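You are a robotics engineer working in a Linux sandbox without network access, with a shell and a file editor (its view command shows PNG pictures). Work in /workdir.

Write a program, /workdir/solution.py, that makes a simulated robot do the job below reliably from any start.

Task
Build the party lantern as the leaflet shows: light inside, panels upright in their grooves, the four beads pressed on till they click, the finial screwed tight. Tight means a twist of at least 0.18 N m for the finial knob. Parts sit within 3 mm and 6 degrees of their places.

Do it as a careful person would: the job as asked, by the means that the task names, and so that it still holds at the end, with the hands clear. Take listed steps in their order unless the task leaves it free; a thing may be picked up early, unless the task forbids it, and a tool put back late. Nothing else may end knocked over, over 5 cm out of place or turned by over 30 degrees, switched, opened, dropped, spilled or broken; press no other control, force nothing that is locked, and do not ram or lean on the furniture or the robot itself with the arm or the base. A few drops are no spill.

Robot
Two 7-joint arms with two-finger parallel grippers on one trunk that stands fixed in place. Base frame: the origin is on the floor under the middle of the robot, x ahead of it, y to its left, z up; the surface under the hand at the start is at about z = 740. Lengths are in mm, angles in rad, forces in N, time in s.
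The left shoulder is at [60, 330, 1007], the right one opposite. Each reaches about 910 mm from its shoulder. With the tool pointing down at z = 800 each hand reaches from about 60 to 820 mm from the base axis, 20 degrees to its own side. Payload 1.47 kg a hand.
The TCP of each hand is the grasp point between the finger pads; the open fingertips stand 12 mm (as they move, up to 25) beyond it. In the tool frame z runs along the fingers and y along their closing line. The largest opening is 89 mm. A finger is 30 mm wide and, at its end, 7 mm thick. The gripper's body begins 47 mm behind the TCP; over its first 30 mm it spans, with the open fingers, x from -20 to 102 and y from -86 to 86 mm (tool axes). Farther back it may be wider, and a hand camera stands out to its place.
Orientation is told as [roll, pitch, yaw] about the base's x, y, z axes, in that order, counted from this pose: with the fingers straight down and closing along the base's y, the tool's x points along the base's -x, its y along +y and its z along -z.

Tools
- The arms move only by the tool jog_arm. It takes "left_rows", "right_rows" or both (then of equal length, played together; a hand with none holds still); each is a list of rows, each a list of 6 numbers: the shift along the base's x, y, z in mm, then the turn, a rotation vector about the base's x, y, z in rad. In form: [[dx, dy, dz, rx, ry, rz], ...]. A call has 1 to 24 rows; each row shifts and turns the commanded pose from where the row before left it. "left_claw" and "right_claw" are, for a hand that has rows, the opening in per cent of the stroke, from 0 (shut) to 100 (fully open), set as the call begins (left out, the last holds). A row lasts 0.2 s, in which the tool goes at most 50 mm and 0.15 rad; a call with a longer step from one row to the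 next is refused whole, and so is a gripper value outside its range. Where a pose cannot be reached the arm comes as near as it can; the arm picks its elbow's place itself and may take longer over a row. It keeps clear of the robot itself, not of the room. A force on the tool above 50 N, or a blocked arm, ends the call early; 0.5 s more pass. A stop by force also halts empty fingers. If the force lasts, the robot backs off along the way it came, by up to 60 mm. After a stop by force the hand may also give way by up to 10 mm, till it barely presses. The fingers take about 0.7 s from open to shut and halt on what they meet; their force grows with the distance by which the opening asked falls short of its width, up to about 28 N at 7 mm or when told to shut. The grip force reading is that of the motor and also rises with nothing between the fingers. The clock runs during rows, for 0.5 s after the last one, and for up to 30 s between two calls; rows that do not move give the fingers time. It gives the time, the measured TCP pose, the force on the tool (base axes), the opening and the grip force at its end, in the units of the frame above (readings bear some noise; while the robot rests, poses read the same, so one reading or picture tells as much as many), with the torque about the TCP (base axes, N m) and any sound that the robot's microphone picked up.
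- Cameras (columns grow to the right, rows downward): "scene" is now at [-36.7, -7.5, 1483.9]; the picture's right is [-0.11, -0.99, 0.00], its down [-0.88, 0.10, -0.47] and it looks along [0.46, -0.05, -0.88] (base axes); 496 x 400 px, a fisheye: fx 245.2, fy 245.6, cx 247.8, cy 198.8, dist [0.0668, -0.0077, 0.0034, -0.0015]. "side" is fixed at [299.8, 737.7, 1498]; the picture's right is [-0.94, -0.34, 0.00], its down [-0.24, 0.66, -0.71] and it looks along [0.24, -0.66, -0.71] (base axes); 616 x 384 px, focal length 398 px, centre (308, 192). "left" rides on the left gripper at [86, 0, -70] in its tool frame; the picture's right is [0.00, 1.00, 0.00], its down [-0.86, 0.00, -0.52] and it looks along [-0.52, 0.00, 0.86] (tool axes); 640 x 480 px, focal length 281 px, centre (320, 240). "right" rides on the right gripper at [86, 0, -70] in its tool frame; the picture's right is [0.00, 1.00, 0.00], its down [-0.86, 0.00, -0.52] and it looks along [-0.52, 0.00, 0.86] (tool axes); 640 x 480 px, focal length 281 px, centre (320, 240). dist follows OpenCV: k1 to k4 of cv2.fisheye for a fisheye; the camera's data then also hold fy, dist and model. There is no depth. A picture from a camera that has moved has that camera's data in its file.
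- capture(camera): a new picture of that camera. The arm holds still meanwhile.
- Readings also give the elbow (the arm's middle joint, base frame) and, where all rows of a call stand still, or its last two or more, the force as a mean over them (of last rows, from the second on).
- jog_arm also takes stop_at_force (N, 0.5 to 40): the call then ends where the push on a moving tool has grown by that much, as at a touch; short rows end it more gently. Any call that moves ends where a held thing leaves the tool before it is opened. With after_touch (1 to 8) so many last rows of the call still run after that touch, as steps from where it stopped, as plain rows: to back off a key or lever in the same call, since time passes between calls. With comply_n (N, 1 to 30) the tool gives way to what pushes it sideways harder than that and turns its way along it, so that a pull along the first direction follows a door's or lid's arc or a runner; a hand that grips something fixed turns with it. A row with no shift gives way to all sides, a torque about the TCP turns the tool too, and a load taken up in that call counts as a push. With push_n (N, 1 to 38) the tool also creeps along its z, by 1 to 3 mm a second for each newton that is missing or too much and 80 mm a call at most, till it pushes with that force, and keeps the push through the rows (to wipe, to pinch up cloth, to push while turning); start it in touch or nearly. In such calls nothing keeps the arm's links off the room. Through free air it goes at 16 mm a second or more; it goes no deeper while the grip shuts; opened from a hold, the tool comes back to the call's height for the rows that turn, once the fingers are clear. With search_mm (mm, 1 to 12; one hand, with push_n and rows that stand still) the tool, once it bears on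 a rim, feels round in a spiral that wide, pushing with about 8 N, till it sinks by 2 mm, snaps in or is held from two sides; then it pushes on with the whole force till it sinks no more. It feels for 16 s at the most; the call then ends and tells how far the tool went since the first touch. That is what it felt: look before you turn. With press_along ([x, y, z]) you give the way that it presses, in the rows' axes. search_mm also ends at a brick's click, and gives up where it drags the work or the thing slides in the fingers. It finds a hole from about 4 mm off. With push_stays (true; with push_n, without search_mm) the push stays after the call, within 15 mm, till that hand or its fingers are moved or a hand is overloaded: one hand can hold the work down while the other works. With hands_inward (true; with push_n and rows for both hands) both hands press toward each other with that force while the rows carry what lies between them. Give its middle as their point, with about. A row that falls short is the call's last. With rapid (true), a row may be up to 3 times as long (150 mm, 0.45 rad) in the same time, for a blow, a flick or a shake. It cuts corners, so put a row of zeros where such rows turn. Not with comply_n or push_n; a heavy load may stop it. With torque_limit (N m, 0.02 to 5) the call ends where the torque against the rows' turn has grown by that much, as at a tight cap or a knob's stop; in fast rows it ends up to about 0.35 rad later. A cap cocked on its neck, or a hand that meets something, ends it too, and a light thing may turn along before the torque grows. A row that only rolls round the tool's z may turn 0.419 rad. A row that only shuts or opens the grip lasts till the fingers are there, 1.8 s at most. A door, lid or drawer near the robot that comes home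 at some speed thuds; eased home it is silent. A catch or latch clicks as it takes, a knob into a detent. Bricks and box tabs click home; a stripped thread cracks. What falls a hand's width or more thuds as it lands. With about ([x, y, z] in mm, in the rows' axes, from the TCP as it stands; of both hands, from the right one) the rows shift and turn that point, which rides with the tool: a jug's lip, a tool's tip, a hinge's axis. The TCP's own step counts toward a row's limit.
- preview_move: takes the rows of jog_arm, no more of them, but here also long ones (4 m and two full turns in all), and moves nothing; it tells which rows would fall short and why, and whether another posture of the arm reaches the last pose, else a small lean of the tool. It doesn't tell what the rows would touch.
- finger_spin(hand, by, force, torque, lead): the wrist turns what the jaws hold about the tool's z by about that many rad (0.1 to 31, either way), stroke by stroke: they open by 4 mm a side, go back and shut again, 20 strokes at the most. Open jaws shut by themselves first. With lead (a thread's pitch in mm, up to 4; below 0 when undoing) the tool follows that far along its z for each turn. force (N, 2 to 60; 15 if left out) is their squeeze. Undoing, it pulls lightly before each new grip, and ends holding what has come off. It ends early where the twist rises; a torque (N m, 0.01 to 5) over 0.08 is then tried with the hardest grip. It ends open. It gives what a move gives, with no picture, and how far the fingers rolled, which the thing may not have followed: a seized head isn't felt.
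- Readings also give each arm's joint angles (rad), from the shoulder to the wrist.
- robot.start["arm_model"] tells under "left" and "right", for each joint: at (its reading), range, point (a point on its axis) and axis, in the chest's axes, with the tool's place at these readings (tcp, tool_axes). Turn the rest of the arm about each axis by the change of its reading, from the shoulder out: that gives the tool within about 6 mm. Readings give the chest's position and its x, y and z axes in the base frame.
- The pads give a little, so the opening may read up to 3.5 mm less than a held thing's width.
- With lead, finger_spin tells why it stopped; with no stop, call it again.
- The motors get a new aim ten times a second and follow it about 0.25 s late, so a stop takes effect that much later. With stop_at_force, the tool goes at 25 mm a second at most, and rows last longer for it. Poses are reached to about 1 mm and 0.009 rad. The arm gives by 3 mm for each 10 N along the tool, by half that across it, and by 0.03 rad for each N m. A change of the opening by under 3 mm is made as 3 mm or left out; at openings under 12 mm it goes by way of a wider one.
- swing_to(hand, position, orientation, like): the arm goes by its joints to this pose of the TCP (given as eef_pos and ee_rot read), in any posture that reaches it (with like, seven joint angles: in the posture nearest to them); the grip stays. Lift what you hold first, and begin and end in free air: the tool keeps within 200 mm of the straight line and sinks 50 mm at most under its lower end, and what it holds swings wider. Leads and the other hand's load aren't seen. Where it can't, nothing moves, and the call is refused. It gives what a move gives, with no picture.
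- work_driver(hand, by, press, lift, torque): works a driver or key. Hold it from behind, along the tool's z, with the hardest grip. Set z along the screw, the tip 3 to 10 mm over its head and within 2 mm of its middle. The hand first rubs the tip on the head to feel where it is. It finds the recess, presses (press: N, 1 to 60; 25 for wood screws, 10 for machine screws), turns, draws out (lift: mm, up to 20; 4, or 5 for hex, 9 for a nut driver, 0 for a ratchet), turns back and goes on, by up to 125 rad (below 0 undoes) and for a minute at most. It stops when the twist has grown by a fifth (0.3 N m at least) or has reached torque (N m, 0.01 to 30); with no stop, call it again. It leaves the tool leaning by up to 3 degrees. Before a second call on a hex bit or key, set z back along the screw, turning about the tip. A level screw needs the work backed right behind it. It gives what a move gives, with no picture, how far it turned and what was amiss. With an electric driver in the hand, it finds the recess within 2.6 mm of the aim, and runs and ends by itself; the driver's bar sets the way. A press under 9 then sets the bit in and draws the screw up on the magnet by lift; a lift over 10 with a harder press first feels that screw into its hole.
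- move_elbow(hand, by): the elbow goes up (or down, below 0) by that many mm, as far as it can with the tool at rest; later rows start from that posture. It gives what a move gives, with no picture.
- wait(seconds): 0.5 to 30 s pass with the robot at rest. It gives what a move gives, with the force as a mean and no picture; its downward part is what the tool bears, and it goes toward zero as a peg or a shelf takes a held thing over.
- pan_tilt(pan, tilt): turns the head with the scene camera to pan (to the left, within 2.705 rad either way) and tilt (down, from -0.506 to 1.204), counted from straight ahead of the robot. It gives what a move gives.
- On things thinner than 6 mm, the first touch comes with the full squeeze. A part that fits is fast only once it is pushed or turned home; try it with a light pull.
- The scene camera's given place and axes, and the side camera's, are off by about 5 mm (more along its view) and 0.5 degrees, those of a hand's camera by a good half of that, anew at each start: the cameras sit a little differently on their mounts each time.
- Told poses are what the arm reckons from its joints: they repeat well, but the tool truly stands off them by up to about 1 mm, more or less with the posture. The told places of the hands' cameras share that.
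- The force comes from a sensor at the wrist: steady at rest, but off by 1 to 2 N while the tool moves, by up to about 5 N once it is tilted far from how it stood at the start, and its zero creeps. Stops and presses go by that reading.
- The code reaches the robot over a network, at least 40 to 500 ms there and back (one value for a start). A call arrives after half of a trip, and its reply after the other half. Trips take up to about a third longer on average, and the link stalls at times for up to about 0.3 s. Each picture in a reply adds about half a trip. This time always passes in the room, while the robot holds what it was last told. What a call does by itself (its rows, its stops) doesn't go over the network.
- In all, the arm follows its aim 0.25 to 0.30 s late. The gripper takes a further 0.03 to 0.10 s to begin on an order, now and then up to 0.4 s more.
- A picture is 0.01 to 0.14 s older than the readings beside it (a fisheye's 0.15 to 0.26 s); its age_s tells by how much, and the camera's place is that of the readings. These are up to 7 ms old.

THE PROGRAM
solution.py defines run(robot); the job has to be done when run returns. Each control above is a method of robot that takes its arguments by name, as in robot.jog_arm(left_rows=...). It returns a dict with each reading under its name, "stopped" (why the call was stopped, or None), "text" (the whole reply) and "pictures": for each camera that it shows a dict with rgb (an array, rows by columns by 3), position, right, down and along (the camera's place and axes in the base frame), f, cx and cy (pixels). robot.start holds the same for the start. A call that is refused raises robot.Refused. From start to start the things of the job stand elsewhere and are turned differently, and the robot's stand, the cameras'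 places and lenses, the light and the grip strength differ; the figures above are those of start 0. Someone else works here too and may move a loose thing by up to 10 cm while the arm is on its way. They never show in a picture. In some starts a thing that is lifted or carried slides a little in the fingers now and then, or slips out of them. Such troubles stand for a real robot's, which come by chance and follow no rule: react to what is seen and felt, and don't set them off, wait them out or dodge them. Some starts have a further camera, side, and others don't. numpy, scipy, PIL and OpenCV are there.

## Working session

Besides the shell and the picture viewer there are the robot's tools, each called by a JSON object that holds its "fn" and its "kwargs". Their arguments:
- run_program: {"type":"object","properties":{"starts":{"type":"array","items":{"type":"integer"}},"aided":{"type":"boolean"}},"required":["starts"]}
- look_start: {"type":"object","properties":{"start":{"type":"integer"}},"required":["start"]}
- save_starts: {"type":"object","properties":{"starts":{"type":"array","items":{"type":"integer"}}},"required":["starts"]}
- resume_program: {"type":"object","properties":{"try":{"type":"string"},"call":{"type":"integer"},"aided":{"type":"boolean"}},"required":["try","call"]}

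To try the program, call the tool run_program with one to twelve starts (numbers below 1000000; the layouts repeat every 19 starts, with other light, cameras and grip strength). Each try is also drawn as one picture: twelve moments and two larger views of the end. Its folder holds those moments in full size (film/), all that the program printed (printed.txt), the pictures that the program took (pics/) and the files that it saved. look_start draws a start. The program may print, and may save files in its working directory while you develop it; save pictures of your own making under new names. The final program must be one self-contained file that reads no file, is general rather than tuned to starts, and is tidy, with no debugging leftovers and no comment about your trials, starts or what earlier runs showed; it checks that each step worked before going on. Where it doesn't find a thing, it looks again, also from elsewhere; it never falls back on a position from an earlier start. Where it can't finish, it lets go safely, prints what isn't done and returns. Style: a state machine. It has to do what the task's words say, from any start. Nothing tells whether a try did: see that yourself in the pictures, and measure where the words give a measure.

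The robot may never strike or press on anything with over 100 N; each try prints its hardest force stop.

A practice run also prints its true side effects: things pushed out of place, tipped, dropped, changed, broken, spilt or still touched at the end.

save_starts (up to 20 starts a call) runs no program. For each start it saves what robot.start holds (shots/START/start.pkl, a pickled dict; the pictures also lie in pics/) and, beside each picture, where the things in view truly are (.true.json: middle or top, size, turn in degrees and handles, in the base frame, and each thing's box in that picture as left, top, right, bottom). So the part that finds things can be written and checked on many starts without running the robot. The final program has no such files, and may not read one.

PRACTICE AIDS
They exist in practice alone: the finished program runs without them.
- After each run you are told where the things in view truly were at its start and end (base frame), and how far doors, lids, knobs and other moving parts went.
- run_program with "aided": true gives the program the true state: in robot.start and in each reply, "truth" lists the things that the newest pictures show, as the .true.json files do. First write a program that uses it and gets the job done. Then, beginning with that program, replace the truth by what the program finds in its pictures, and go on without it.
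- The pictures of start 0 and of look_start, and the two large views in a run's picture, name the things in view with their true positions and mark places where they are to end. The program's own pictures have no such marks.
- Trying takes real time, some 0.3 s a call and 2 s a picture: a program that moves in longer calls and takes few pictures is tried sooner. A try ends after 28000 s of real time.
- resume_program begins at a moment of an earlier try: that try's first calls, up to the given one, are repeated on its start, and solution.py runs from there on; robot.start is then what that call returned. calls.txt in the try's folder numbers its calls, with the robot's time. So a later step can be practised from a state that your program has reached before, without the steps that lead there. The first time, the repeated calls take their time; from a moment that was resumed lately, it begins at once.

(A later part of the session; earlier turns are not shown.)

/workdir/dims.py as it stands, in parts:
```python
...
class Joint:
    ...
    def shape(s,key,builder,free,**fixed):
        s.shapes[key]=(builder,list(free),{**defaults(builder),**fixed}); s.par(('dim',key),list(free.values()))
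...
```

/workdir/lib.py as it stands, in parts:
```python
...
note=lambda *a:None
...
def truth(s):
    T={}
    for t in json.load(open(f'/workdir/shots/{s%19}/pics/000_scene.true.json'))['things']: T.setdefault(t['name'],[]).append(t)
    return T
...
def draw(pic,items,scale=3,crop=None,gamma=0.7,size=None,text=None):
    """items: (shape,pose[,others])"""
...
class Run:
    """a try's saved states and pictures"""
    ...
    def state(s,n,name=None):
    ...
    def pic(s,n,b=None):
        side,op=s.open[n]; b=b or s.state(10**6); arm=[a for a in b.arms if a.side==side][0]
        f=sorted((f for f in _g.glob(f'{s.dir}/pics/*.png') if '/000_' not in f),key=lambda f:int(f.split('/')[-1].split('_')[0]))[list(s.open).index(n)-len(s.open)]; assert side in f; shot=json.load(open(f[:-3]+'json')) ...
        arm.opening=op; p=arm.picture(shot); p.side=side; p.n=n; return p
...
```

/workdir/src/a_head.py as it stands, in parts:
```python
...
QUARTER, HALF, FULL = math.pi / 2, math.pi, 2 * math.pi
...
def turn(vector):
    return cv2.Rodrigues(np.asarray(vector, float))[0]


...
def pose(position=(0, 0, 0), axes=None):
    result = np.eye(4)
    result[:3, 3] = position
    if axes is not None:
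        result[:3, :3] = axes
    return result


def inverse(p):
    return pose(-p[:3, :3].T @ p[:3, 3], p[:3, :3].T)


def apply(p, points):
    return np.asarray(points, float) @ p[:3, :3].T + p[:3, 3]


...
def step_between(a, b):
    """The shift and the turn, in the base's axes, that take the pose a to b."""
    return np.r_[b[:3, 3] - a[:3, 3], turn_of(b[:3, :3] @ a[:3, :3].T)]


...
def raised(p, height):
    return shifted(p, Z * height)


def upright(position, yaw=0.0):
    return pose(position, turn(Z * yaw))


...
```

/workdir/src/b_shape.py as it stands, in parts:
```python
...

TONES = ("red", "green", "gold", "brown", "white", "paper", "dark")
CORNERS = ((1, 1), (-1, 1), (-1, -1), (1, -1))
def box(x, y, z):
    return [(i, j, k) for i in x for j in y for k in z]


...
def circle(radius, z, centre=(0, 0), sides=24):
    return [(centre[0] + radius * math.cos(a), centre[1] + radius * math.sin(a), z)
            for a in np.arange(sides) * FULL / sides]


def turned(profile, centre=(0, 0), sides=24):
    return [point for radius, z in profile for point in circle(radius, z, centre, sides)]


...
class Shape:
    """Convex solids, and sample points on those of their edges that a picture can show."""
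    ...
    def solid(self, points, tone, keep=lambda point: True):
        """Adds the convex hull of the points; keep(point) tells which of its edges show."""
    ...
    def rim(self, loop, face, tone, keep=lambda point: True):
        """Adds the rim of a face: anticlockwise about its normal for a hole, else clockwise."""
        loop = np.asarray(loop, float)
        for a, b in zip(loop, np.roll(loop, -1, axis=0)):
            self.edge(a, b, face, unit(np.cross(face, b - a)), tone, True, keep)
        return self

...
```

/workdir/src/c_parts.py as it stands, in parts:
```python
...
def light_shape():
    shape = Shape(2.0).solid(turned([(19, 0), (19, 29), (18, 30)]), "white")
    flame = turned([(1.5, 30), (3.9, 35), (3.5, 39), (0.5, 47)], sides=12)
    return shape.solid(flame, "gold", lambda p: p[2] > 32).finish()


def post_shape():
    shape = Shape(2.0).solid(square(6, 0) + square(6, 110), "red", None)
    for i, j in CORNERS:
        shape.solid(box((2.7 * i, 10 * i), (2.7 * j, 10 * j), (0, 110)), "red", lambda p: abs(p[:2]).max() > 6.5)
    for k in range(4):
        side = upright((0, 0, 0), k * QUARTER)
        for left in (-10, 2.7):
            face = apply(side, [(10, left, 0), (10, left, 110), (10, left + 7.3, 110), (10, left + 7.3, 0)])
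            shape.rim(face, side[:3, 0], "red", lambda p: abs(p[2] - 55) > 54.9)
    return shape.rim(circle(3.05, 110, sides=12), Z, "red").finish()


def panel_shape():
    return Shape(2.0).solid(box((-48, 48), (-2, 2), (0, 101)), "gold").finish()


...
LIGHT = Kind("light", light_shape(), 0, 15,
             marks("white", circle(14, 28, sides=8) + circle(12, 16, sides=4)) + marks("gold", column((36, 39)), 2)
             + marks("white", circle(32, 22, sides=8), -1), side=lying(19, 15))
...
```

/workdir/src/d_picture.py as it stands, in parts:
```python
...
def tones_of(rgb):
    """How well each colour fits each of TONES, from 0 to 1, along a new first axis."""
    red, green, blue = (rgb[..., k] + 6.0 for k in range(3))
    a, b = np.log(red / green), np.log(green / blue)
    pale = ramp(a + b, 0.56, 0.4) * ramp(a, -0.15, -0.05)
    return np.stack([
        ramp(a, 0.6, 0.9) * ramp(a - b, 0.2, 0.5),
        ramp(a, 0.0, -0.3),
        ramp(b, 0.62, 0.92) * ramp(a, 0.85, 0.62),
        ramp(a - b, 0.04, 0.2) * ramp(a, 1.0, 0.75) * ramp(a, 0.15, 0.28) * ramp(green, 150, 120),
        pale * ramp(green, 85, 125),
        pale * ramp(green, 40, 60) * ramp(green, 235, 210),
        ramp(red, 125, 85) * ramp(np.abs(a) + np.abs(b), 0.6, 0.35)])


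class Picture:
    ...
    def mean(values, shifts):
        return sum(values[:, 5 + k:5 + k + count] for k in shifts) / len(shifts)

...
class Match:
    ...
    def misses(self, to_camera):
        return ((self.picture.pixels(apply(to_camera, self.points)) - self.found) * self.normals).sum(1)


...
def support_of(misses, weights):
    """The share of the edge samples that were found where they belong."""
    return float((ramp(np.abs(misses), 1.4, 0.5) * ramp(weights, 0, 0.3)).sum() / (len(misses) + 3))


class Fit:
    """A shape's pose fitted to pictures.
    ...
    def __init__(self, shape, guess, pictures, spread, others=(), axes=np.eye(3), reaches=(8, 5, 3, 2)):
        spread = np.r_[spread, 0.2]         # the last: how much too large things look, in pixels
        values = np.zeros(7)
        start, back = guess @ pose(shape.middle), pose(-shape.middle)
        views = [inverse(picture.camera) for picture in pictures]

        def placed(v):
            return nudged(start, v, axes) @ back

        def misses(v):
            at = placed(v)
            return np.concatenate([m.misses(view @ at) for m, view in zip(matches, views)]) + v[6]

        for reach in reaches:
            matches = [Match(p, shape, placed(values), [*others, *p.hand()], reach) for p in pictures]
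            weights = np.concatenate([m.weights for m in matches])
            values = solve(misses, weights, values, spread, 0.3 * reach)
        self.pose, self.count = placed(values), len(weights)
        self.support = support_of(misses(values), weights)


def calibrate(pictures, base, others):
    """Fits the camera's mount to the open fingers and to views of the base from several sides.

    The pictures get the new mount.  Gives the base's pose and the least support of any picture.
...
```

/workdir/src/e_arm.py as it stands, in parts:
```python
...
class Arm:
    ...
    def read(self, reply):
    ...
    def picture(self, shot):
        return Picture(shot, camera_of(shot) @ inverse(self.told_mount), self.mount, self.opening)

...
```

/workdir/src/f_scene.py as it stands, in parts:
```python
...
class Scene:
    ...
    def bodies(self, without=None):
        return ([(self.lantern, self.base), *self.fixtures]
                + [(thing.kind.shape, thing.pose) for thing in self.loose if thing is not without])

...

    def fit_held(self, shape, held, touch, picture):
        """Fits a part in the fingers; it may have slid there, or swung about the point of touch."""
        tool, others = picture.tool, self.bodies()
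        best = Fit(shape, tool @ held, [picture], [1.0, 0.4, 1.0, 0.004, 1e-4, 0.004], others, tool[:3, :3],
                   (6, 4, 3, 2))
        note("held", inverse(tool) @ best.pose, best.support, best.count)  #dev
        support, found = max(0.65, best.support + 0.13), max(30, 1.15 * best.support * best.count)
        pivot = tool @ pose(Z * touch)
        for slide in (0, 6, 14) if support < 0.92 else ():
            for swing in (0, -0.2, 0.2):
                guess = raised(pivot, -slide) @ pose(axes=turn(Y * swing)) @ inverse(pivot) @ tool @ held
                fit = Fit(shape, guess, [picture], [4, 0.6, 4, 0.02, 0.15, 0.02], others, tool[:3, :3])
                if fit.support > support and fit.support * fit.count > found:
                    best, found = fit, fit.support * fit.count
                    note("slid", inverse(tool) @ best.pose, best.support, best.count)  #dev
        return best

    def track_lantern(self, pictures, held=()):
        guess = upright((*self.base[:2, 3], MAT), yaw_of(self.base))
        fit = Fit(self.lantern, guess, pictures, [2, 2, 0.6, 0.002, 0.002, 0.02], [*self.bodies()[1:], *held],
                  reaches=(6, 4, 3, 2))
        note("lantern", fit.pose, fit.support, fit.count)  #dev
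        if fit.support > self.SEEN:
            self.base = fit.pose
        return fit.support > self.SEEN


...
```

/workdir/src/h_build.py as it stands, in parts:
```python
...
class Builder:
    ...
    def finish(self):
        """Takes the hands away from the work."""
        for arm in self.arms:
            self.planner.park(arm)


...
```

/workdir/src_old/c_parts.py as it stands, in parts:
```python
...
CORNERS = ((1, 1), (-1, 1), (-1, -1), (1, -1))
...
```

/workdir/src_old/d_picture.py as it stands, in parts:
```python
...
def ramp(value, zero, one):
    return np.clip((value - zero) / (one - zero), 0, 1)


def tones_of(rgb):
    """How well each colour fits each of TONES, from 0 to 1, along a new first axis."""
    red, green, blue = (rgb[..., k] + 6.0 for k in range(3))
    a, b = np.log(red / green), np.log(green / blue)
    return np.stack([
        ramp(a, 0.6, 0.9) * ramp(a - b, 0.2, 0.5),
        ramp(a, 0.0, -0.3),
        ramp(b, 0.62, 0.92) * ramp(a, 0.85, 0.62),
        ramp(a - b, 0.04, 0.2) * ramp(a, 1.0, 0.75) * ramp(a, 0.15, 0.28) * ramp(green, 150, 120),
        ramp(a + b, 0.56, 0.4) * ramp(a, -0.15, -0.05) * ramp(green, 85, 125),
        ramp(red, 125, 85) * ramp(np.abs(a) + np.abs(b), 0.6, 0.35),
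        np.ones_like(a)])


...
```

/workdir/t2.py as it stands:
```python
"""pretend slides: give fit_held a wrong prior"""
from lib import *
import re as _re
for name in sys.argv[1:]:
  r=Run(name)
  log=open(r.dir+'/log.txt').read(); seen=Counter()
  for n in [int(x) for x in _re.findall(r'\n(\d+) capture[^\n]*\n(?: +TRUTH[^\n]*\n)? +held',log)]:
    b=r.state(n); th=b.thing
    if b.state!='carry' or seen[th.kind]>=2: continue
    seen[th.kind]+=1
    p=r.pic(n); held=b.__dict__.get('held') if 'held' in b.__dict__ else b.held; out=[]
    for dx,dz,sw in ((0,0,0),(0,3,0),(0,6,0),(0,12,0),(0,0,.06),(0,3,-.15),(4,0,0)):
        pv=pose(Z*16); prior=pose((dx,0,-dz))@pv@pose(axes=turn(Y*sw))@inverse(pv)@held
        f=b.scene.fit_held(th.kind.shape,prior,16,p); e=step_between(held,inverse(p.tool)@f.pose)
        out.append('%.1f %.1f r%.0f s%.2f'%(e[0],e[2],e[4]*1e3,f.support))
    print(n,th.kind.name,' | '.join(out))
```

View /workdir/v/a.png

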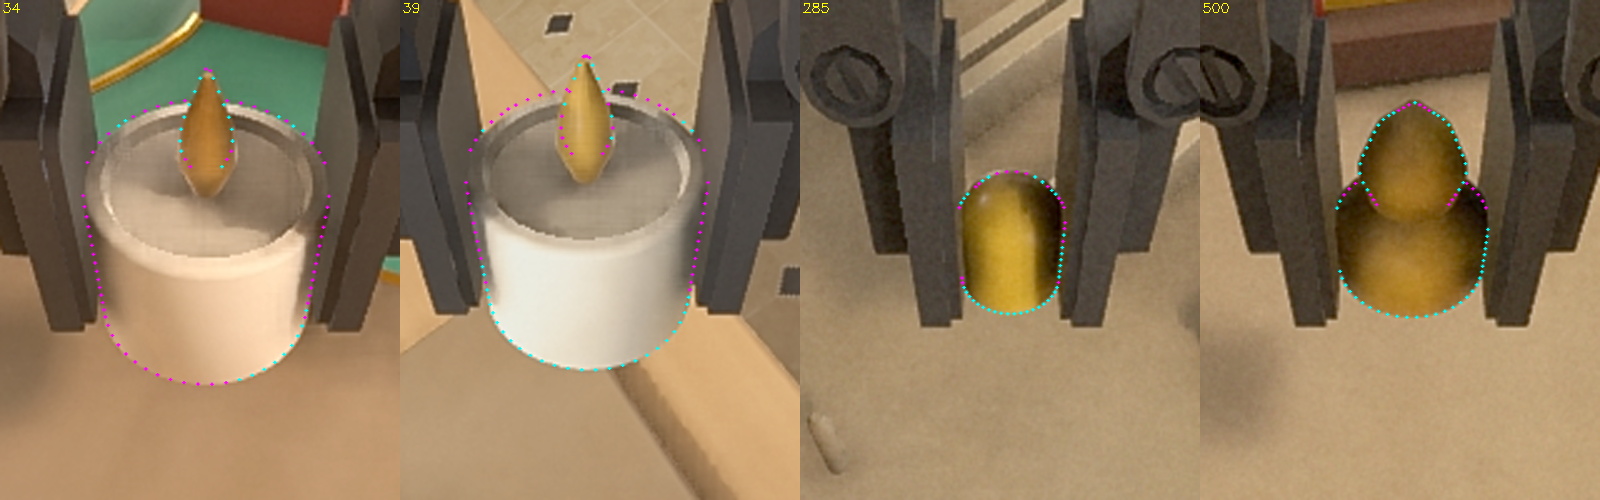

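```bash
cd /workdir && cat > /tmp/a.py <<'EOF'
import sys; sys.path.insert(0,'/workdir')
from lib import *
import re
data=[]
for name in ('010_start9','010_start12','009_start4'):
    r=Run(name); log=open(r.dir+'/log.txt').read()
    for m in re.finditer(r'\n(\d+) capture[^\n]*\n(?: +TRUTH[^\n]*\n)? +(held|track light)',log):
        n=int(m[1]); b=r.state(n)
        if b.thing.kind is not LIGHT: continue
        p=r.pic(n)
        if m[2]=='held': at=p.tool@inverse(b.plan.hold.tool); oth=b.scene.bodies(b.thing)
        else: at=b.thing.pose; oth=b.scene.bodies(b.thing)
        data.append((p,at,oth,name,n))
print(len(data))
def make(v):
    R,c1,c2,ri,f0,fz,fr,ft,H=v
    s=Shape(2.0).solid(turned([(R,0),(R,H-c1),(R-.3*c2,H-.3*c1),(R-c2,H)]),'white')
    s.rim(circle(ri,H),Z,'white')
    s.solid(turned([(fr*.8,fz-2.5),(fr,fz),(fr*.85,fz+4.5),(0.6,ft)],sides=12),'gold',lambda p:p[2]>fz-2)
    return s.finish()
def score(v):
    s=make(v); return np.mean([Fit(s,at,[p],[1.5,1.5,1.5,.01,.01,.001],oth,reaches=(4,3,2)).support for p,at,oth,_,_ in data])
print('old',np.mean([Fit(LIGHT.shape,at,[p],[1.5,1.5,1.5,.01,.01,.001],oth,reaches=(4,3,2)).support for p,at,oth,_,_ in data]))
v=np.array([19,2,2,15.8,0,34,4,47,30.]); best=score(v); print(best)
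for step in (1,.5,.5,.25):
    for i in (0,1,2,3,5,6,7,8):
        for d in (step,-step):
            w=v.copy(); w[i]+=d*(0.4 if i in(0,6) else 1)
            if w[1]<.2 or w[2]<.2: continue
            s=score(w)
            if s>best: best,v=s,w; break
    print(v,best,flush=True)
s=make(v); ims=[]
for p,at,oth,nm,n in data[::max(1,len(data)//8)][:8]:
    f=Fit(s,at,[p],[1.5,1.5,1.5,.01,.01,.001],oth,reaches=(4,3,2)); im=draw(p,[(s,f.pose,oth)],size=380,text='%d %.2f'%(n,f.support))
    o=np.zeros((385,385,3),'u1'); o[:im.shape[0],:im.shape[1]]=im; ims.append(o)
cv2.imwrite('v/a.png',np.vstack([np.hstack(ims[:4]),np.hstack(ims[4:8])])[...,::-1])
EOF
python3 /tmp/a.py
```

```text
19
old 0.6415926662065308
0.659712178134864
[19.4  1.   3.  16.8  0.  35.   4.4 47.  30. ] 0.7272670129431413
[19.6  1.   2.5 16.8  0.  35.5  4.2 47.5 30. ] 0.7662620618611016
[19.8  1.   3.  16.8  0.  36.   4.2 47.5 30. ] 0.7870608486676551
[19.9  1.   3.  16.8  0.  36.   4.3 47.5 30. ] 0.7898749996606279
```

View /workdir/v/a.png

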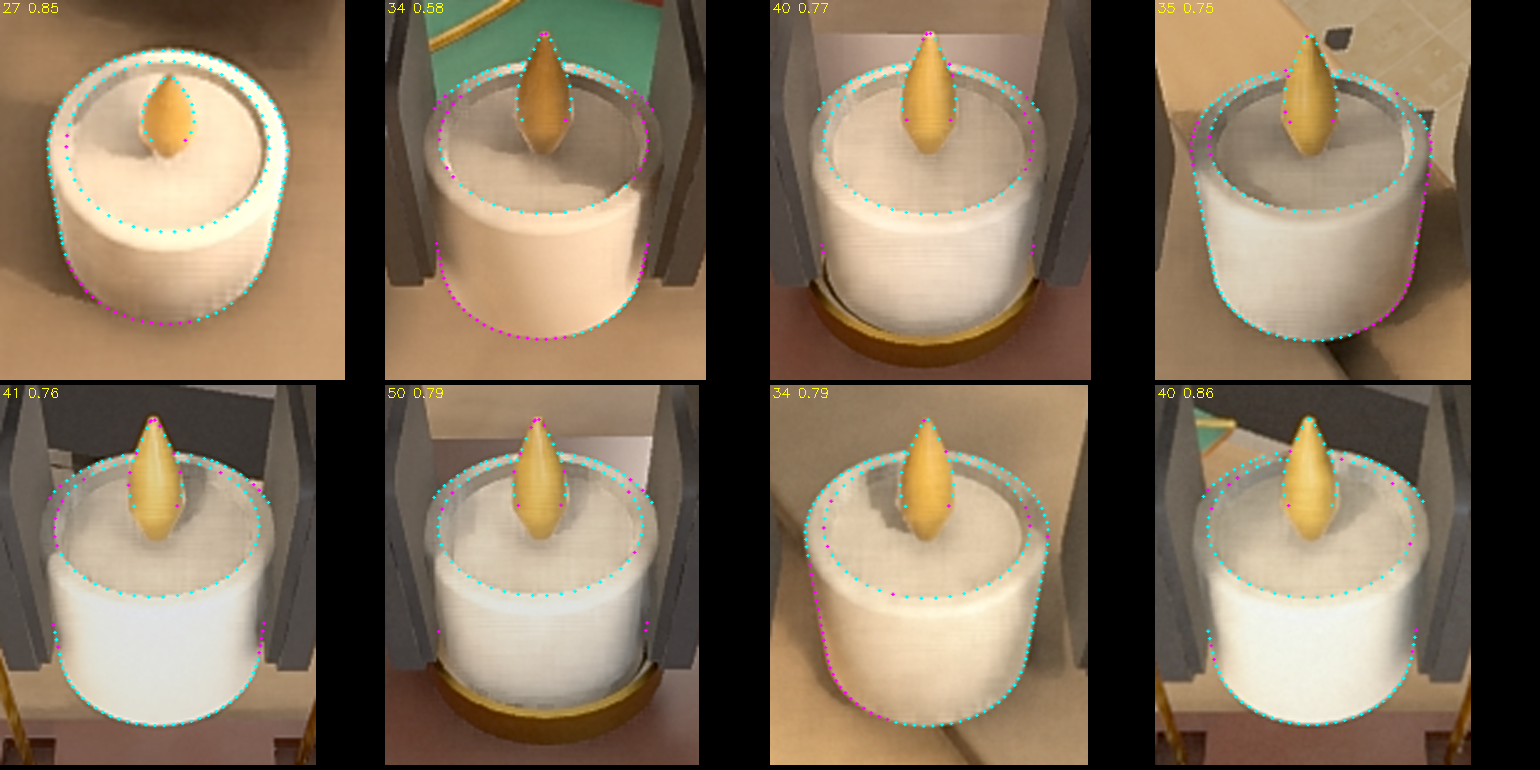

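```bash
cd /workdir && python3 -c "
from lib import *
print(truth(4)['battery light'],truth(9)['battery light'])" && sed -i 's/^v=np.array(\[19,2,2,15.8,0,34,4,47,30.\])/v=np.array([19,1,3,16.1,0,34.5,4.1,46,29.])/; s/for i in (0,1,2,3,5,6,7,8)/for i in (1,2,3,5,6,7,8)/' /tmp/a.py && python3 /tmp/a.py; python3 lg.py 010_start9 25 36 -w 150 | grep -E "c0.00|track|held"
```

```text
[{'name': 'battery light', 'centre': [459.0, -374.0, 772.0], 'size': [38.0, 38.0, 47.0], 'yaw': 82.0, 'tilt': 0, 'foot_top_z': [749.0, 796.0], 'box': [295, 193, 306, 205]}] [{'name': 'battery light', 'centre': [381.0, -299.0, 772.0], 'size': [38.0, 38.0, 47.0], 'yaw': -15.0, 'tilt': 0, 'foot_top_z': [749.0, 796.0], 'box': [301, 229, 313, 242]}]
19
old 0.6415926662065308
0.7203150975260159
[19.   1.   2.  16.1  0.  34.5  4.1 46.  29. ] 0.72226695669732
[19.   1.   2.5 16.1  0.  35.   4.1 46.  29. ] 0.72483534218823
[19.   1.   2.5 16.1  0.  35.   4.1 46.  29. ] 0.72483534218823
[19.    1.    2.5  16.1   0.   34.75  4.1  46.   29.  ] 0.7255995319241282
 track light (380.4,-297.8,748.9 y6.2 t0.1) 0.80 96 moved 1.29
 track light (380.3,-297.7,748.8 y6.6 t0.0) 0.58 96 moved 0.13
31 R[0 0 0 0 0 0]x1 c0.00 -> t82.8 [380.4 -297.6 782.1] [0 0.002 1.9] F[-0.1 -0.2 0.4] T[0.03 -0.02 0.01] o37.4
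 held (0.3,-0.1,33.7 y-0.0 t0.6) [-0.001 0.011 -0] 0.45 96
 held (0.0,-0.2,33.9 y-0.0 t0.7) [0 0.013 -0] 0.70 96
```

```bash
cd /workdir && python3 - <<'EOF'
def sub(f,a,b):
    s=open(f).read(); assert s.count(a)==1,(f,a,s.count(a)); open(f,'w').write(s.replace(a,b))
sub('src/c_parts.py','''    shape = Shape(2.0).solid(turned([(19, 0), (19, 29), (18, 30)]), "white")
    flame = turned([(1.5, 30), (3.9, 35), (3.5, 39), (0.5, 47)], sides=12)
    return shape.solid(flame, "gold", lambda p: p[2] > 32).finish()
''','''    shape = Shape(2.0).solid(turned([(19, 0), (19, 28), (18.3, 28.7), (16.5, 29)]), "white")
    shape.rim(circle(16.1, 29), Z, "white")
    flame = turned([(3.3, 32.3), (4.1, 34.8), (3.5, 39.3), (0.6, 46.3)], sides=12)
    return shape.solid(flame, "gold", lambda p: p[2] > 32.8).finish()
''')
sub('src/c_parts.py','''    return Shape(2.0).solid(box((-48, 48), (-2, 2), (0, 101)), "gold").finish()
''','''    shape = Shape(1.0).solid(box((-48, 48), (-2, 2), (0, 101)), "gold")
    top = [(48 * i, 2 * j, 101) for i, j in CORNERS[::-1]]
    return shape.rim(top, Z, "gold", lambda p: abs(p[0]) > 47.9).finish()
''')
sub('src/d_picture.py','''        self.support = support_of(misses(values), weights)


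def calibrate''','''        self.support = support_of(misses(values), weights)
        level = np.concatenate([np.abs(m.normals[:, 1]) > 0.6 for m in matches])
        self.level_support = support_of(misses(values)[level], weights[level])     # of edges across the picture


def calibrate''')
EOF
cat > t3.py <<'EOF'
"""level support along a slide"""
from lib import *
import re as _re
for name in sys.argv[1:]:
  r=Run(name)
  log=open(r.dir+'/log.txt').read(); seen=Counter()
  for n in [int(x) for x in _re.findall(r'\n(\d+) capture[^\n]*\n(?: +TRUTH[^\n]*\n)? +held',log)]:
    b=r.state(n); th=b.thing
    if b.state not in('carry',) or seen[th.kind]>=4: continue
    seen[th.kind]+=1
    p=r.pic(n); held=inverse(b.plan.hold.tool); out=[]; tool=p.tool; others=b.scene.bodies(th)
    for dz in (0,-12,-6,-3,3,6,9,12,15,18,21,24):
        f=Fit(th.kind.shape,raised(tool@held,-dz),[p],[1.0, 0.4, 1.0, 0.004, 1e-4, 0.004], others, tool[:3, :3],(6, 4, 3, 2))
        e=step_between(held,inverse(p.tool)@f.pose)
        out.append('%4.0f:%2.0f'%(e[2],100*f.level_support))
    print('%3d %-7s'%(n,th.kind.name[:7]),''.join(out))
EOF
python3 t3.py 010_start12 010_start9
```

```text
 39 light      1:87 -11: 6  -5: 5   0:85   1:84   6:26   7:26  10:10  14: 8  17: 8  21:13  22:18
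 65 post       0:65 -12:21  -5:27  -3:31   4:50   6:33   9:31  12:40  16:46  17:43  21:35  23:50
 94 post      -0:26 -12:15  -4:18  -3:21   3:43   6:35   8:32  12:32  16:48  17:48  21:35  24:39
117 post       0:44 -12: 9  -6:21  -3:18   3:37   6:26   8:26  12:27  16:38  18:43  21:35  24:38
139 post       1:77 -12:17  -5:40  -3:37   1:65   6:35   8:43  11:50  15:36  18:54  20:32  23:38
164 panel     -0:76 -10:10  -3:14  -1:80   2:31   5:42   9:42  12:35  15:40  19:18  21:56  23:46
189 panel     -0:61  -9:18  -3:35  -1:68   4:26   7:17   9:35  12:34  16:20  18:34  21:29  24:10
217 panel     -0:51 -10:27  -4:22  -2:28   3:45   5:41   9:44  12:41  14:51  19:36  20:56  23:32
238 panel      1:31  -9:17  -4: 7  -1:61   4:30   7:22   9:36  11:45  16:34  17:27  20:25  23: 3
264 top fra   -0:84 -11:16  -3:19  -0:59  -0:83   4:36   9:38  12:26  14:14  20:26  20:25  22:19
285 bead       0:74 -12:33  -5:27  -1:75   2:56   6:20   9:24  12:22  14:22  18:19  20:23  24:15
315 bead       1:62 -12:32  -5:22  -2:18   3:55   5:63   7:64  12:20  14:23  17:19  20:24  23:21
349 bead       1:76 -11:24  -6:28  -0:80   2:74   4:56   9:18  11:29  14:22  18:17  20:24  23:14
377 bead      -1:76 -12:31  -4:38  -2:85   1:57   5:22   9:23  12:25  14:23  17:29  21:26  24:22
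412 large r   -1:81 -12:22  -2:15  -2:82  -1:81   5:78   8:68  11:66  13:63  17:59  21:60  24:57
441 small r    0:95 -12:14  -0:93   0:95   0:95   2:24   2:24   8: 3  16:11  18:12  20:12  25:17
478 finial     0:43 -10:26  -5:34  -1:42   1:56   5:22   9:21  10:18  13:12  16:22  18:15  21:12
500 finial    -1:90 -11:36  -3:42  -2:90  -1:89   5:23   8:32  12:33  15:24  19:32  21:28  24:30
 34 light     -0:73 -11:10  -5: 7  -1:73   0:67   5:19   8:14  12: 6  15: 5  18: 5  20: 4  25: 9
 55 post      -0:43 -12:23  -7:33  -3:22   3:41   6:31   8:36  12:24  16:42  17:50  21:32  24:43
 79 post      -0:43 -12:11  -4:18  -3:30   3:38   6:34   9:32  13:36  16:49  17:53  21:38  24:39
102 post      -1:45 -11:28  -7:31  -2:19   4:20   6:37   9:34  12:44  16:52  17:53  21:40  24:39
129 post      -0:36 -12:13  -4:25  -3:27   3:39   6:33  10:41  12:35  16:43  17:45  21:36  24:34
153 panel      1:67 -10:21  -4:28  -1:24   3:29   6:52   9:39  11:54  15:37  17:48  21:33  23:38
177 panel      1:23 -11:31  -5:11  -3: 3   4:25   7:26  10:12  13:18  16:16  19: 3  22:66  24:38
201 panel      0:59 -10:31  -4:34  -2:42   2:72   6:64   8:62  12:25  15:35  18:31  21:47  22:31
221 panel      1:45 -10:34  -4:21  -0:76   4:38   8:49  10:47  13:16  15:32  19:37  21:19  23:25
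```

```bash
cd /workdir && python3 - <<'EOF'
def sub(f,a,b):
    s=open(f).read(); assert s.count(a)==1,(f,a,s.count(a)); open(f,'w').write(s.replace(a,b))
sub('src/b_shape.py','"paper", "dark")','"paper", "dark", "gleam")') if False else None
import glob
for f in glob.glob('src/[ab]_*.py'):
    s=open(f).read()
    if '"paper", "dark")' in s: open(f,'w').write(s.replace('"paper", "dark")','"paper", "dark", "gleam")'))
sub('src/d_picture.py','''    return np.stack([
        ramp(a, 0.6, 0.9) * ramp(a - b, 0.2, 0.5),
''','''    lacquer = ramp(a, 0.6, 0.9) * ramp(a - b, 0.2, 0.5)
    return np.stack([
        lacquer,
''')
sub('src/d_picture.py','''        ramp(red, 125, 85) * ramp(np.abs(a) + np.abs(b), 0.6, 0.35)])''','''        ramp(red, 125, 85) * ramp(np.abs(a) + np.abs(b), 0.6, 0.35),
        np.maximum(lacquer, ramp(red, 130, 170) * ramp(a - b, -0.02, 0.06))])''')
sub('src/c_parts.py','''        shape.solid(box((2.7 * i, 10 * i), (2.7 * j, 10 * j), (0, 110)), "red", lambda p: abs(p[:2]).max() > 6.5)
    for k in range(4):
        side = upright((0, 0, 0), k * QUARTER)
        for left in (-10, 2.7):
            face = apply(side, [(10, left, 0), (10, left, 110), (10, left + 7.3, 110), (10, left + 7.3, 0)])
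            shape.rim(face, side[:3, 0], "red", lambda p: abs(p[2] - 55) > 54.9)
    return shape.rim(circle(3.05, 110, sides=12), Z, "red").finish()
''','''        shape.solid(box((2.7 * i, 10 * i), (2.7 * j, 10 * j), (0, 110)), "red",
                    lambda p: abs(p[:2]).max() > 6.5 and 0 < p[2] < 110)
    quarter = np.array([(10, 10), (10, 2.7), (6, 2.7), (6, -2.7), (10, -2.7)], float)
    outline = np.vstack([quarter @ turn(Z * k * QUARTER)[:2, :2] for k in range(4)])
    shape.rim(np.c_[outline, np.full(20, 110)], Z, "gleam").rim(circle(3.05, 110, sides=12), Z, "gleam")
    for k in range(4):
        side = upright((0, 0, 0), k * QUARTER)
        for left in (-10, 2.7):
            face = apply(side, [(10, left, 0), (10, left, 110), (10, left + 7.3, 110), (10, left + 7.3, 0)])
            shape.rim(face, side[:3, 0], "red", lambda p: p[2] < 0.1)
    return shape.rim(np.c_[outline[::-1], np.zeros(20)], -Z, "gleam").finish()
''')
sub('src/d_picture.py','''        self.level_support = support_of(misses(values)[level], weights[level])     # of edges across the picture''','''        self.level_support = support_of(misses(values)[level], 0.3 * weights[level])   # clear edges across the picture''')
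EOF
python3 t3.py 010_start12 010_start9; cat > /tmp/a.py <<'EOF'
import sys; sys.path.insert(0,'/workdir')
from lib import *
ims=[]
for name,n in (('010_start9',55),('010_start12',94),('010_start12',139),('010_start9',201),('010_start12',217)):
    r=Run(name); b=r.state(n); p=r.pic(n); held=inverse(b.plan.hold.tool); tool=p.tool
    f=Fit(b.thing.kind.shape,tool@held,[p],[1.0, 0.4, 1.0, 0.004, 1e-4, 0.004], [], tool[:3, :3],(6, 4, 3, 2))
    ims.append(draw(p,[(b.thing.kind.shape,f.pose)],crop=[265,140,375,460],size=900,text=str(n)))
cv2.imwrite('v/a.png',np.hstack(ims)[...,::-1])
EOF
python3 /tmp/a.py
```

```text
 39 light      1:80 -11: 4  -5: 3   0:78   1:80   6:21   7:21  10: 7  14: 6  17: 4  21: 7  22: 9
 65 post       0:56 -11: 8  -5:15  -3:11   4:43   6:27   9:23  11:34  16:25  17:36  21:29  23:33
 94 post      -0:72 -12: 5  -5:16  -3:15   3:41   6:25  10:26  11:25  16:35  18:35  21:19  24:19
117 post       0:82 -12: 5  -5:16  -3:13   1:82   6:19   8:24  11:29  16:16  18:30  21:23  23:20
139 post       1:72 -12: 3  -5:20  -2:19   1:64   6:27   8:26  11:31  14:23  18:38  19:25  24:21
164 panel     -0:70 -10: 3  -3: 4  -1:75   2:25   5:31   9:29  12:26  15:29  19:13  21:49  23:39
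189 panel     -0:52  -9: 6  -3:27  -1:58   4:13   7:10   9:16  12:13  16:13  18:17  21:13  24: 4
217 panel     -0:45 -10:18  -4:10  -2:12   3:32   5:34   9:35  12:29  14:39  19:27  20:49  23:28
238 panel      1:26  -9: 5  -4: 7  -1:57   4:24   7:18   9:23  11:26  16:19  17:16  20:13  23: 1
264 top fra   -0:76 -11: 6  -3: 6  -0:51  -0:76   4:25   9:26  12:14  14: 5  20:16  20:16  22: 8
285 bead       0:67 -12:21  -5:15  -1:71   2:54   6:18   9:17  12:18  14:17  18:15  20:17  24: 9
315 bead       1:58 -12:20  -5:14  -2: 9   3:54   5:61   7:60  12:16  14:19  17:17  20:15  23:12
349 bead       1:73 -11:18  -6:16  -0:77   2:72   4:56   9:13  11:24  14:18  18:12  20:21  23:10
377 bead      -1:71 -12:22  -4:32  -2:79   1:55   5:18   9:19  12:19  14:17  17:20  21:17  24:16
412 large r   -1:77 -12: 7  -2: 5  -2:77  -1:77   5:77   8:67  11:65  13:61  17:58  21:60  24:57
441 small r    0:85 -12: 9  -0:83   0:85   0:83   2:16   2:16   8: 1  16: 9  18: 9  20:10  25:14
478 finial     0:39 -10:17  -5:20  -1:38   1:52   5:14   9:16  10:13  13: 8  16:14  18: 7  21: 7
500 finial    -1:88 -11:24  -3:42  -2:88  -1:87   5:14   8:24  12:23  15:15  19:22  21:20  24:20
 34 light     -0:66 -11: 7  -5: 4  -1:66   0:60   5:12   8: 9  12: 2  15: 2  18: 2  20: 2  25: 5
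 55 post       0:84 -13:19  -5:28  -3:27   1:83   6:25   8:30  11:29  16:29  17:35  21:19  24:24
 79 post      -0:80 -12: 7  -6:21  -3:21   4:30   6:31   9:30  11:28  16:42  17:41  21:28  25:20
102 post      -0:80 -12:18  -6:29  -2:20   4:31   5:28   9:25  11:24  16:38  18:20  21:29  24:25
129 post      -0:78 -12: 4  -5:17  -3:20   3:42   6:23  10:29  11:31  16:30  17:32  22:21  24:21
153 panel      1:63 -10:14  -4:12  -1:10   3:29   6:29   9:26  11:38  15:25  17:30  21:16  23:25
177 panel      1:11 -11:16  -5: 7  -3: 1   4:11   7:11  10: 7  13: 9  16: 8  19: 1  22:61  24:37
201 panel      0:54 -10:18  -4:21  -2:28   2:57   6:40   8:42  12: 9  15:17  18:18  21:32  22:24
221 panel      1:43 -10:25  -4:11  -0:69   4:33   8:35  10:32  13: 8  15:21  19:25  21:12  23:14
```

View /workdir/v/a.png

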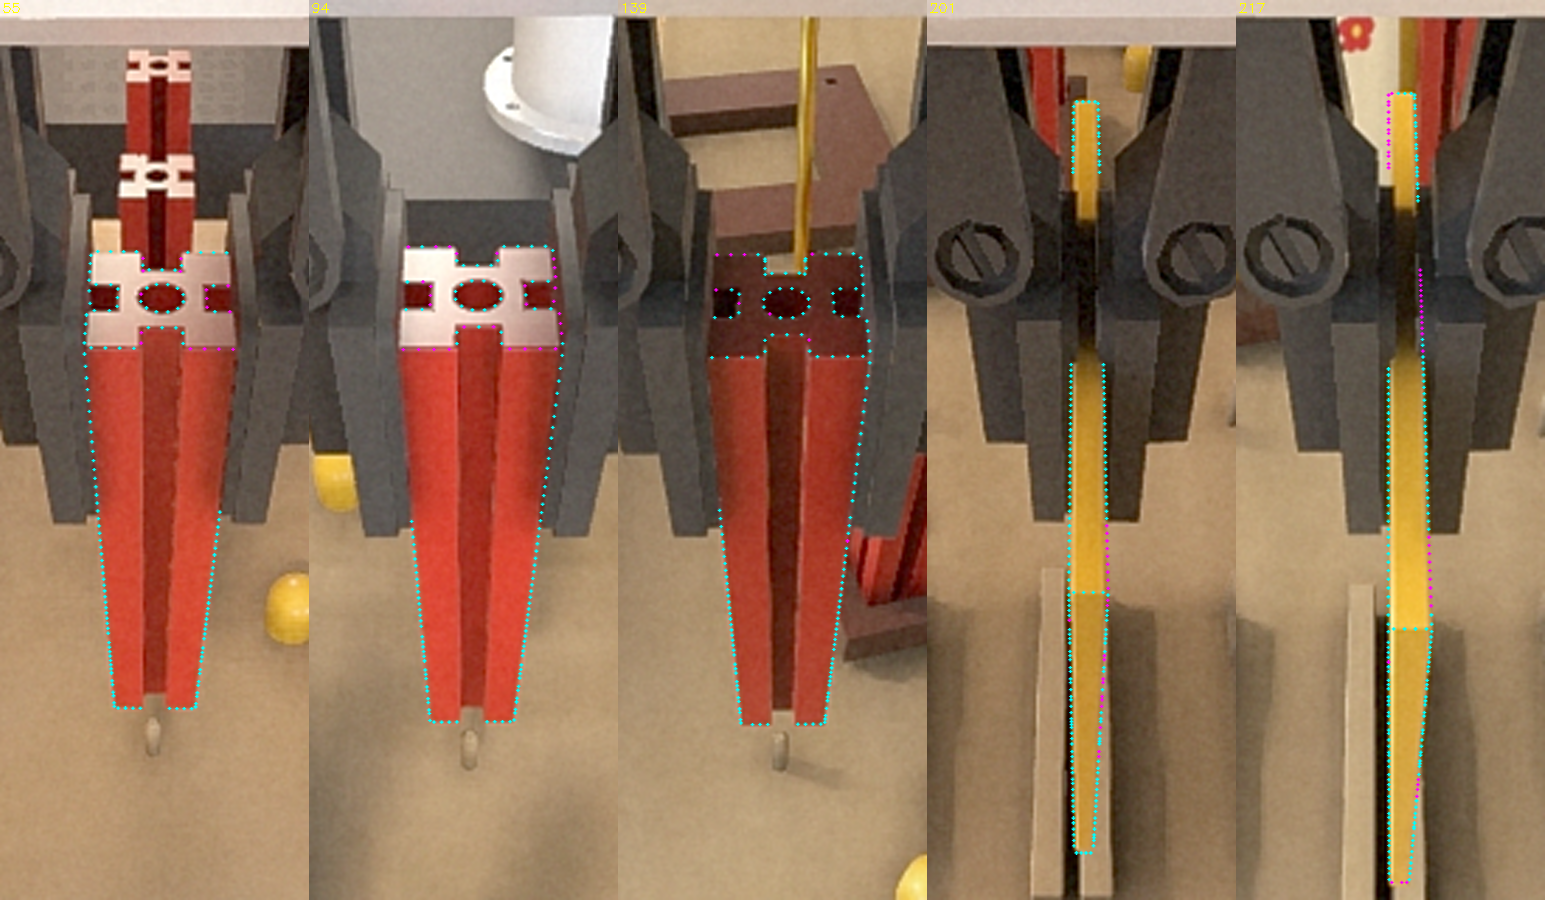

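```bash
cd /workdir && python3 - <<'EOF'
s=open('src/f_scene.py').read()
a=s.index('    def fit_held('); b=s.index('    def track_lantern(')
s=s[:a]+'''    def fit_held(self, shape, held, touch, picture):
        """Fits a part in the fingers; it may have slid down there, or swung about the point of touch."""
        tool, others, pivot = picture.tool, self.bodies(), picture.tool @ pose(Z * touch)

        def fitted(slide, swing, spread):
            guess = raised(pivot, -slide) @ pose(axes=turn(Y * swing)) @ inverse(pivot) @ tool @ held
            return Fit(shape, guess, [picture], spread, others, tool[:3, :3], (7, 4, 3, 2))

        firm, loose = [1.0, 0.4, 1.0, 0.004, 1e-4, 0.004], [4, 0.6, 4, 0.02, 0.15, 0.02]
        best = fitted(0, 0, firm)
        note("held", inverse(tool) @ best.pose, best.support, best.level_support, best.count)  #dev
        if best.level_support < 0.62:
            slid = max((fitted(slide, 0, firm) for slide in np.arange(-5, 29, 2.5)), key=lambda fit: fit.level_support)
            if slid.level_support > max(0.5, best.level_support + 0.2):
                best = slid
                note("slid", inverse(tool) @ best.pose, best.support, best.level_support, best.count)  #dev
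        if best.level_support < 0.55:
            swung = max((fitted(slide, swing, loose) for slide in (0, 7, 14) for swing in (0, -0.2, 0.2, -0.4, 0.4)),
                        key=lambda fit: fit.level_support + fit.support)
            if swung.level_support > max(0.6, best.level_support + 0.25) and swung.support > best.support + 0.1:
                best = swung
                note("swung", inverse(tool) @ best.pose, best.support, best.level_support, best.count)  #dev
        return best

'''+s[b:]
open('src/f_scene.py','w').write(s)
s=open('t2.py').read().replace("seen[th.kind]>=2","seen[th.kind]>=3").replace("held=b.__dict__.get('held') if 'held' in b.__dict__ else b.held;","held=inverse(b.plan.hold.tool);").replace("f.support)","f.level_support)").replace('(0,12,0)','(0,14,0)')
open('t2.py','w').write(s)
EOF
time python3 t2.py 010_start12 010_start9
```

```text
39 light -0.1 0.7 r0 s0.80 | 0.2 0.4 r0 s0.80 | 0.1 0.6 r0 s0.79 | -0.4 -13.7 r0 s0.05 | 0.3 0.5 r11 s0.77 | 0.3 0.5 r11 s0.76 | 0.3 0.3 r0 s0.78
65 post 0.4 0.4 r0 s0.56 | 0.4 0.2 r0 s0.58 | 0.2 0.5 r0 s0.58 | 0.6 0.1 r0 s0.58 | 0.2 1.0 r8 s0.61 | 0.1 1.2 r10 s0.61 | 1.1 -0.4 r-0 s0.58
94 post 0.6 -0.3 r0 s0.72 | 0.7 -0.3 r0 s0.73 | 0.8 -0.4 r0 s0.73 | 0.9 -0.5 r0 s0.74 | 0.7 0.6 r12 s0.81 | 0.7 0.6 r12 s0.81 | 1.5 -1.0 r0 s0.74
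117 post 0.5 0.4 r0 s0.82 | 0.5 0.3 r0 s0.82 | 0.3 0.5 r0 s0.82 | 0.4 0.5 r0 s0.82 | 0.5 0.6 r3 s0.82 | 0.5 0.6 r4 s0.82 | 1.1 -0.1 r0 s0.81
164 panel 2.3 -0.2 r-0 s0.70 | 2.6 -0.6 r-0 s0.76 | 2.4 -0.3 r-0 s0.76 | 2.5 -0.4 r-0 s0.76 | 3.7 -0.9 r60 s0.39 | -0.4 15.9 r52 s0.62 | 2.6 -0.5 r0 s0.75
189 panel -1.4 -0.0 r0 s0.52 | -1.0 -0.6 r0 s0.58 | -1.2 -0.2 r0 s0.59 | -1.1 -0.3 r0 s0.59 | 4.9 2.4 r60 s0.31 | -12.8 -2.8 r-150 s0.02 | 2.7 1.3 r0 s0.11
217 panel 2.2 -0.2 r-0 s0.40 | -1.6 20.4 r-0 s0.50 | 3.2 -1.0 r4 s0.69 | 3.2 -1.0 r4 s0.68 | 3.2 -1.0 r4 s0.69 | -10.9 -3.2 r-150 s0.12 | 2.8 -0.8 r0 s0.57
264 top frame 0.8 -0.1 r0 s0.76 | 0.8 -0.1 r0 s0.75 | 0.8 -0.1 r0 s0.76 | 0.9 -0.1 r0 s0.76 | 0.5 0.2 r1 s0.72 | -2.8 -3.0 r-150 s0.44 | 0.8 -0.1 r0 s0.76
285 bead -0.0 0.4 r-0 s0.66 | 1.2 -1.1 r-0 s0.71 | -3.1 4.8 r-0 s0.70 | -2.8 4.4 r-0 s0.71 | 0.5 0.3 r60 s0.69 | 0.3 -1.3 r-150 s0.62 | 1.4 -1.1 r-0 s0.71
315 bead 1.9 1.1 r0 s0.59 | 3.0 -0.3 r0 s0.69 | -2.2 7.4 r-0 s0.64 | 2.5 0.3 r0 s0.65 | 2.4 1.1 r60 s0.67 | -3.2 7.4 r-150 s0.69 | 3.2 -0.4 r0 s0.66
349 bead 0.5 0.8 r0 s0.74 | 1.5 -0.4 r0 s0.78 | 0.9 0.3 r0 s0.76 | 1.1 0.1 r0 s0.76 | 1.0 0.8 r60 s0.79 | 0.9 -1.0 r-150 s0.70 | 1.8 -0.6 r-0 s0.76
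412 large roof 1.7 -1.4 r0 s0.77 | 1.8 -1.6 r0 s0.77 | 1.8 -1.8 r0 s0.77 | 1.8 -1.8 r0 s0.77 | 4.5 -0.8 r60 s0.75 | -7.1 12.1 r-150 s0.57 | 1.7 -1.5 r0 s0.77
441 small roof -1.8 0.2 r0 s0.85 | -1.6 0.0 r0 s0.85 | -1.5 -0.2 r0 s0.83 | -1.9 0.4 r0 s0.86 | -1.0 0.6 r60 s0.58 | -2.4 -2.0 r-150 s0.55 | -1.5 -0.1 r0 s0.84
478 finial -0.2 0.2 r-0 s0.39 | 0.7 -1.1 r0 s0.35 | 0.5 -5.2 r0 s0.22 | -0.0 -13.7 r-0 s0.19 | 0.7 0.4 r60 s0.49 | -1.5 -3.5 r-150 s0.47 | 1.2 -1.1 r0 s0.34
500 finial 0.6 -1.1 r-0 s0.88 | 1.2 -1.7 r-0 s0.88 | 1.7 -2.2 r-0 s0.87 | 0.9 -1.4 r-0 s0.89 | 0.7 -0.2 r60 s0.79 | 1.3 -2.1 r-19 s0.91 | 1.4 -1.9 r-0 s0.87
34 light 0.6 -0.3 r-0 s0.66 | 1.0 -0.7 r-0 s0.67 | 0.7 -0.4 r-0 s0.67 | 0.8 -0.5 r-0 s0.67 | 0.1 -0.2 r-12 s0.66 | -3.1 1.8 r-43 s0.62 | 1.2 -0.9 r-0 s0.66
55 post 0.6 0.2 r0 s0.84 | 0.6 0.2 r0 s0.84 | 0.7 0.1 r0 s0.84 | 0.7 0.1 r0 s0.84 | 0.6 0.8 r7 s0.85 | 0.5 0.9 r7 s0.86 | 1.2 -0.2 r0 s0.83
79 post 0.1 -0.0 r0 s0.80 | 0.2 -0.1 r0 s0.80 | 0.3 -0.1 r0 s0.80 | -0.0 0.1 r0 s0.80 | 0.1 0.4 r6 s0.79 | 0.1 0.4 r6 s0.79 | 1.1 -0.8 r-0 s0.78
102 post 0.1 -0.2 r0 s0.80 | 0.2 -0.2 r0 s0.80 | 0.3 -0.3 r0 s0.80 | 0.3 -0.4 r0 s0.80 | 0.1 0.6 r10 s0.82 | 0.1 0.6 r10 s0.83 | 1.1 -0.9 r0 s0.79
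153 panel 2.0 0.6 r-0 s0.63 | 2.1 0.5 r-0 s0.65 | 2.1 0.5 r-0 s0.65 | 2.2 0.4 r-0 s0.66 | 4.0 -0.4 r60 s0.42 | -11.2 -3.3 r-150 s0.16 | 2.5 0.2 r0 s0.73
177 panel 1.2 21.8 r-0 s0.71 | 1.3 21.7 r-0 s0.67 | 1.3 21.5 r-0 s0.65 | -0.6 -12.6 r-0 s0.05 | 3.8 0.6 r60 s0.11 | -12.2 -3.3 r-150 s0.10 | 1.6 21.3 r0 s0.69
201 panel 0.7 0.2 r-0 s0.60 | 0.8 0.1 r-0 s0.61 | 0.9 -0.0 r-0 s0.61 | 1.0 -0.1 r-0 s0.63 | 2.3 -0.9 r60 s0.38 | -1.1 6.5 r16 s0.61 | 1.5 -0.5 r-0 s0.54
real	0m50.780s
user	0m50.862s
sys	0m0.096s
```

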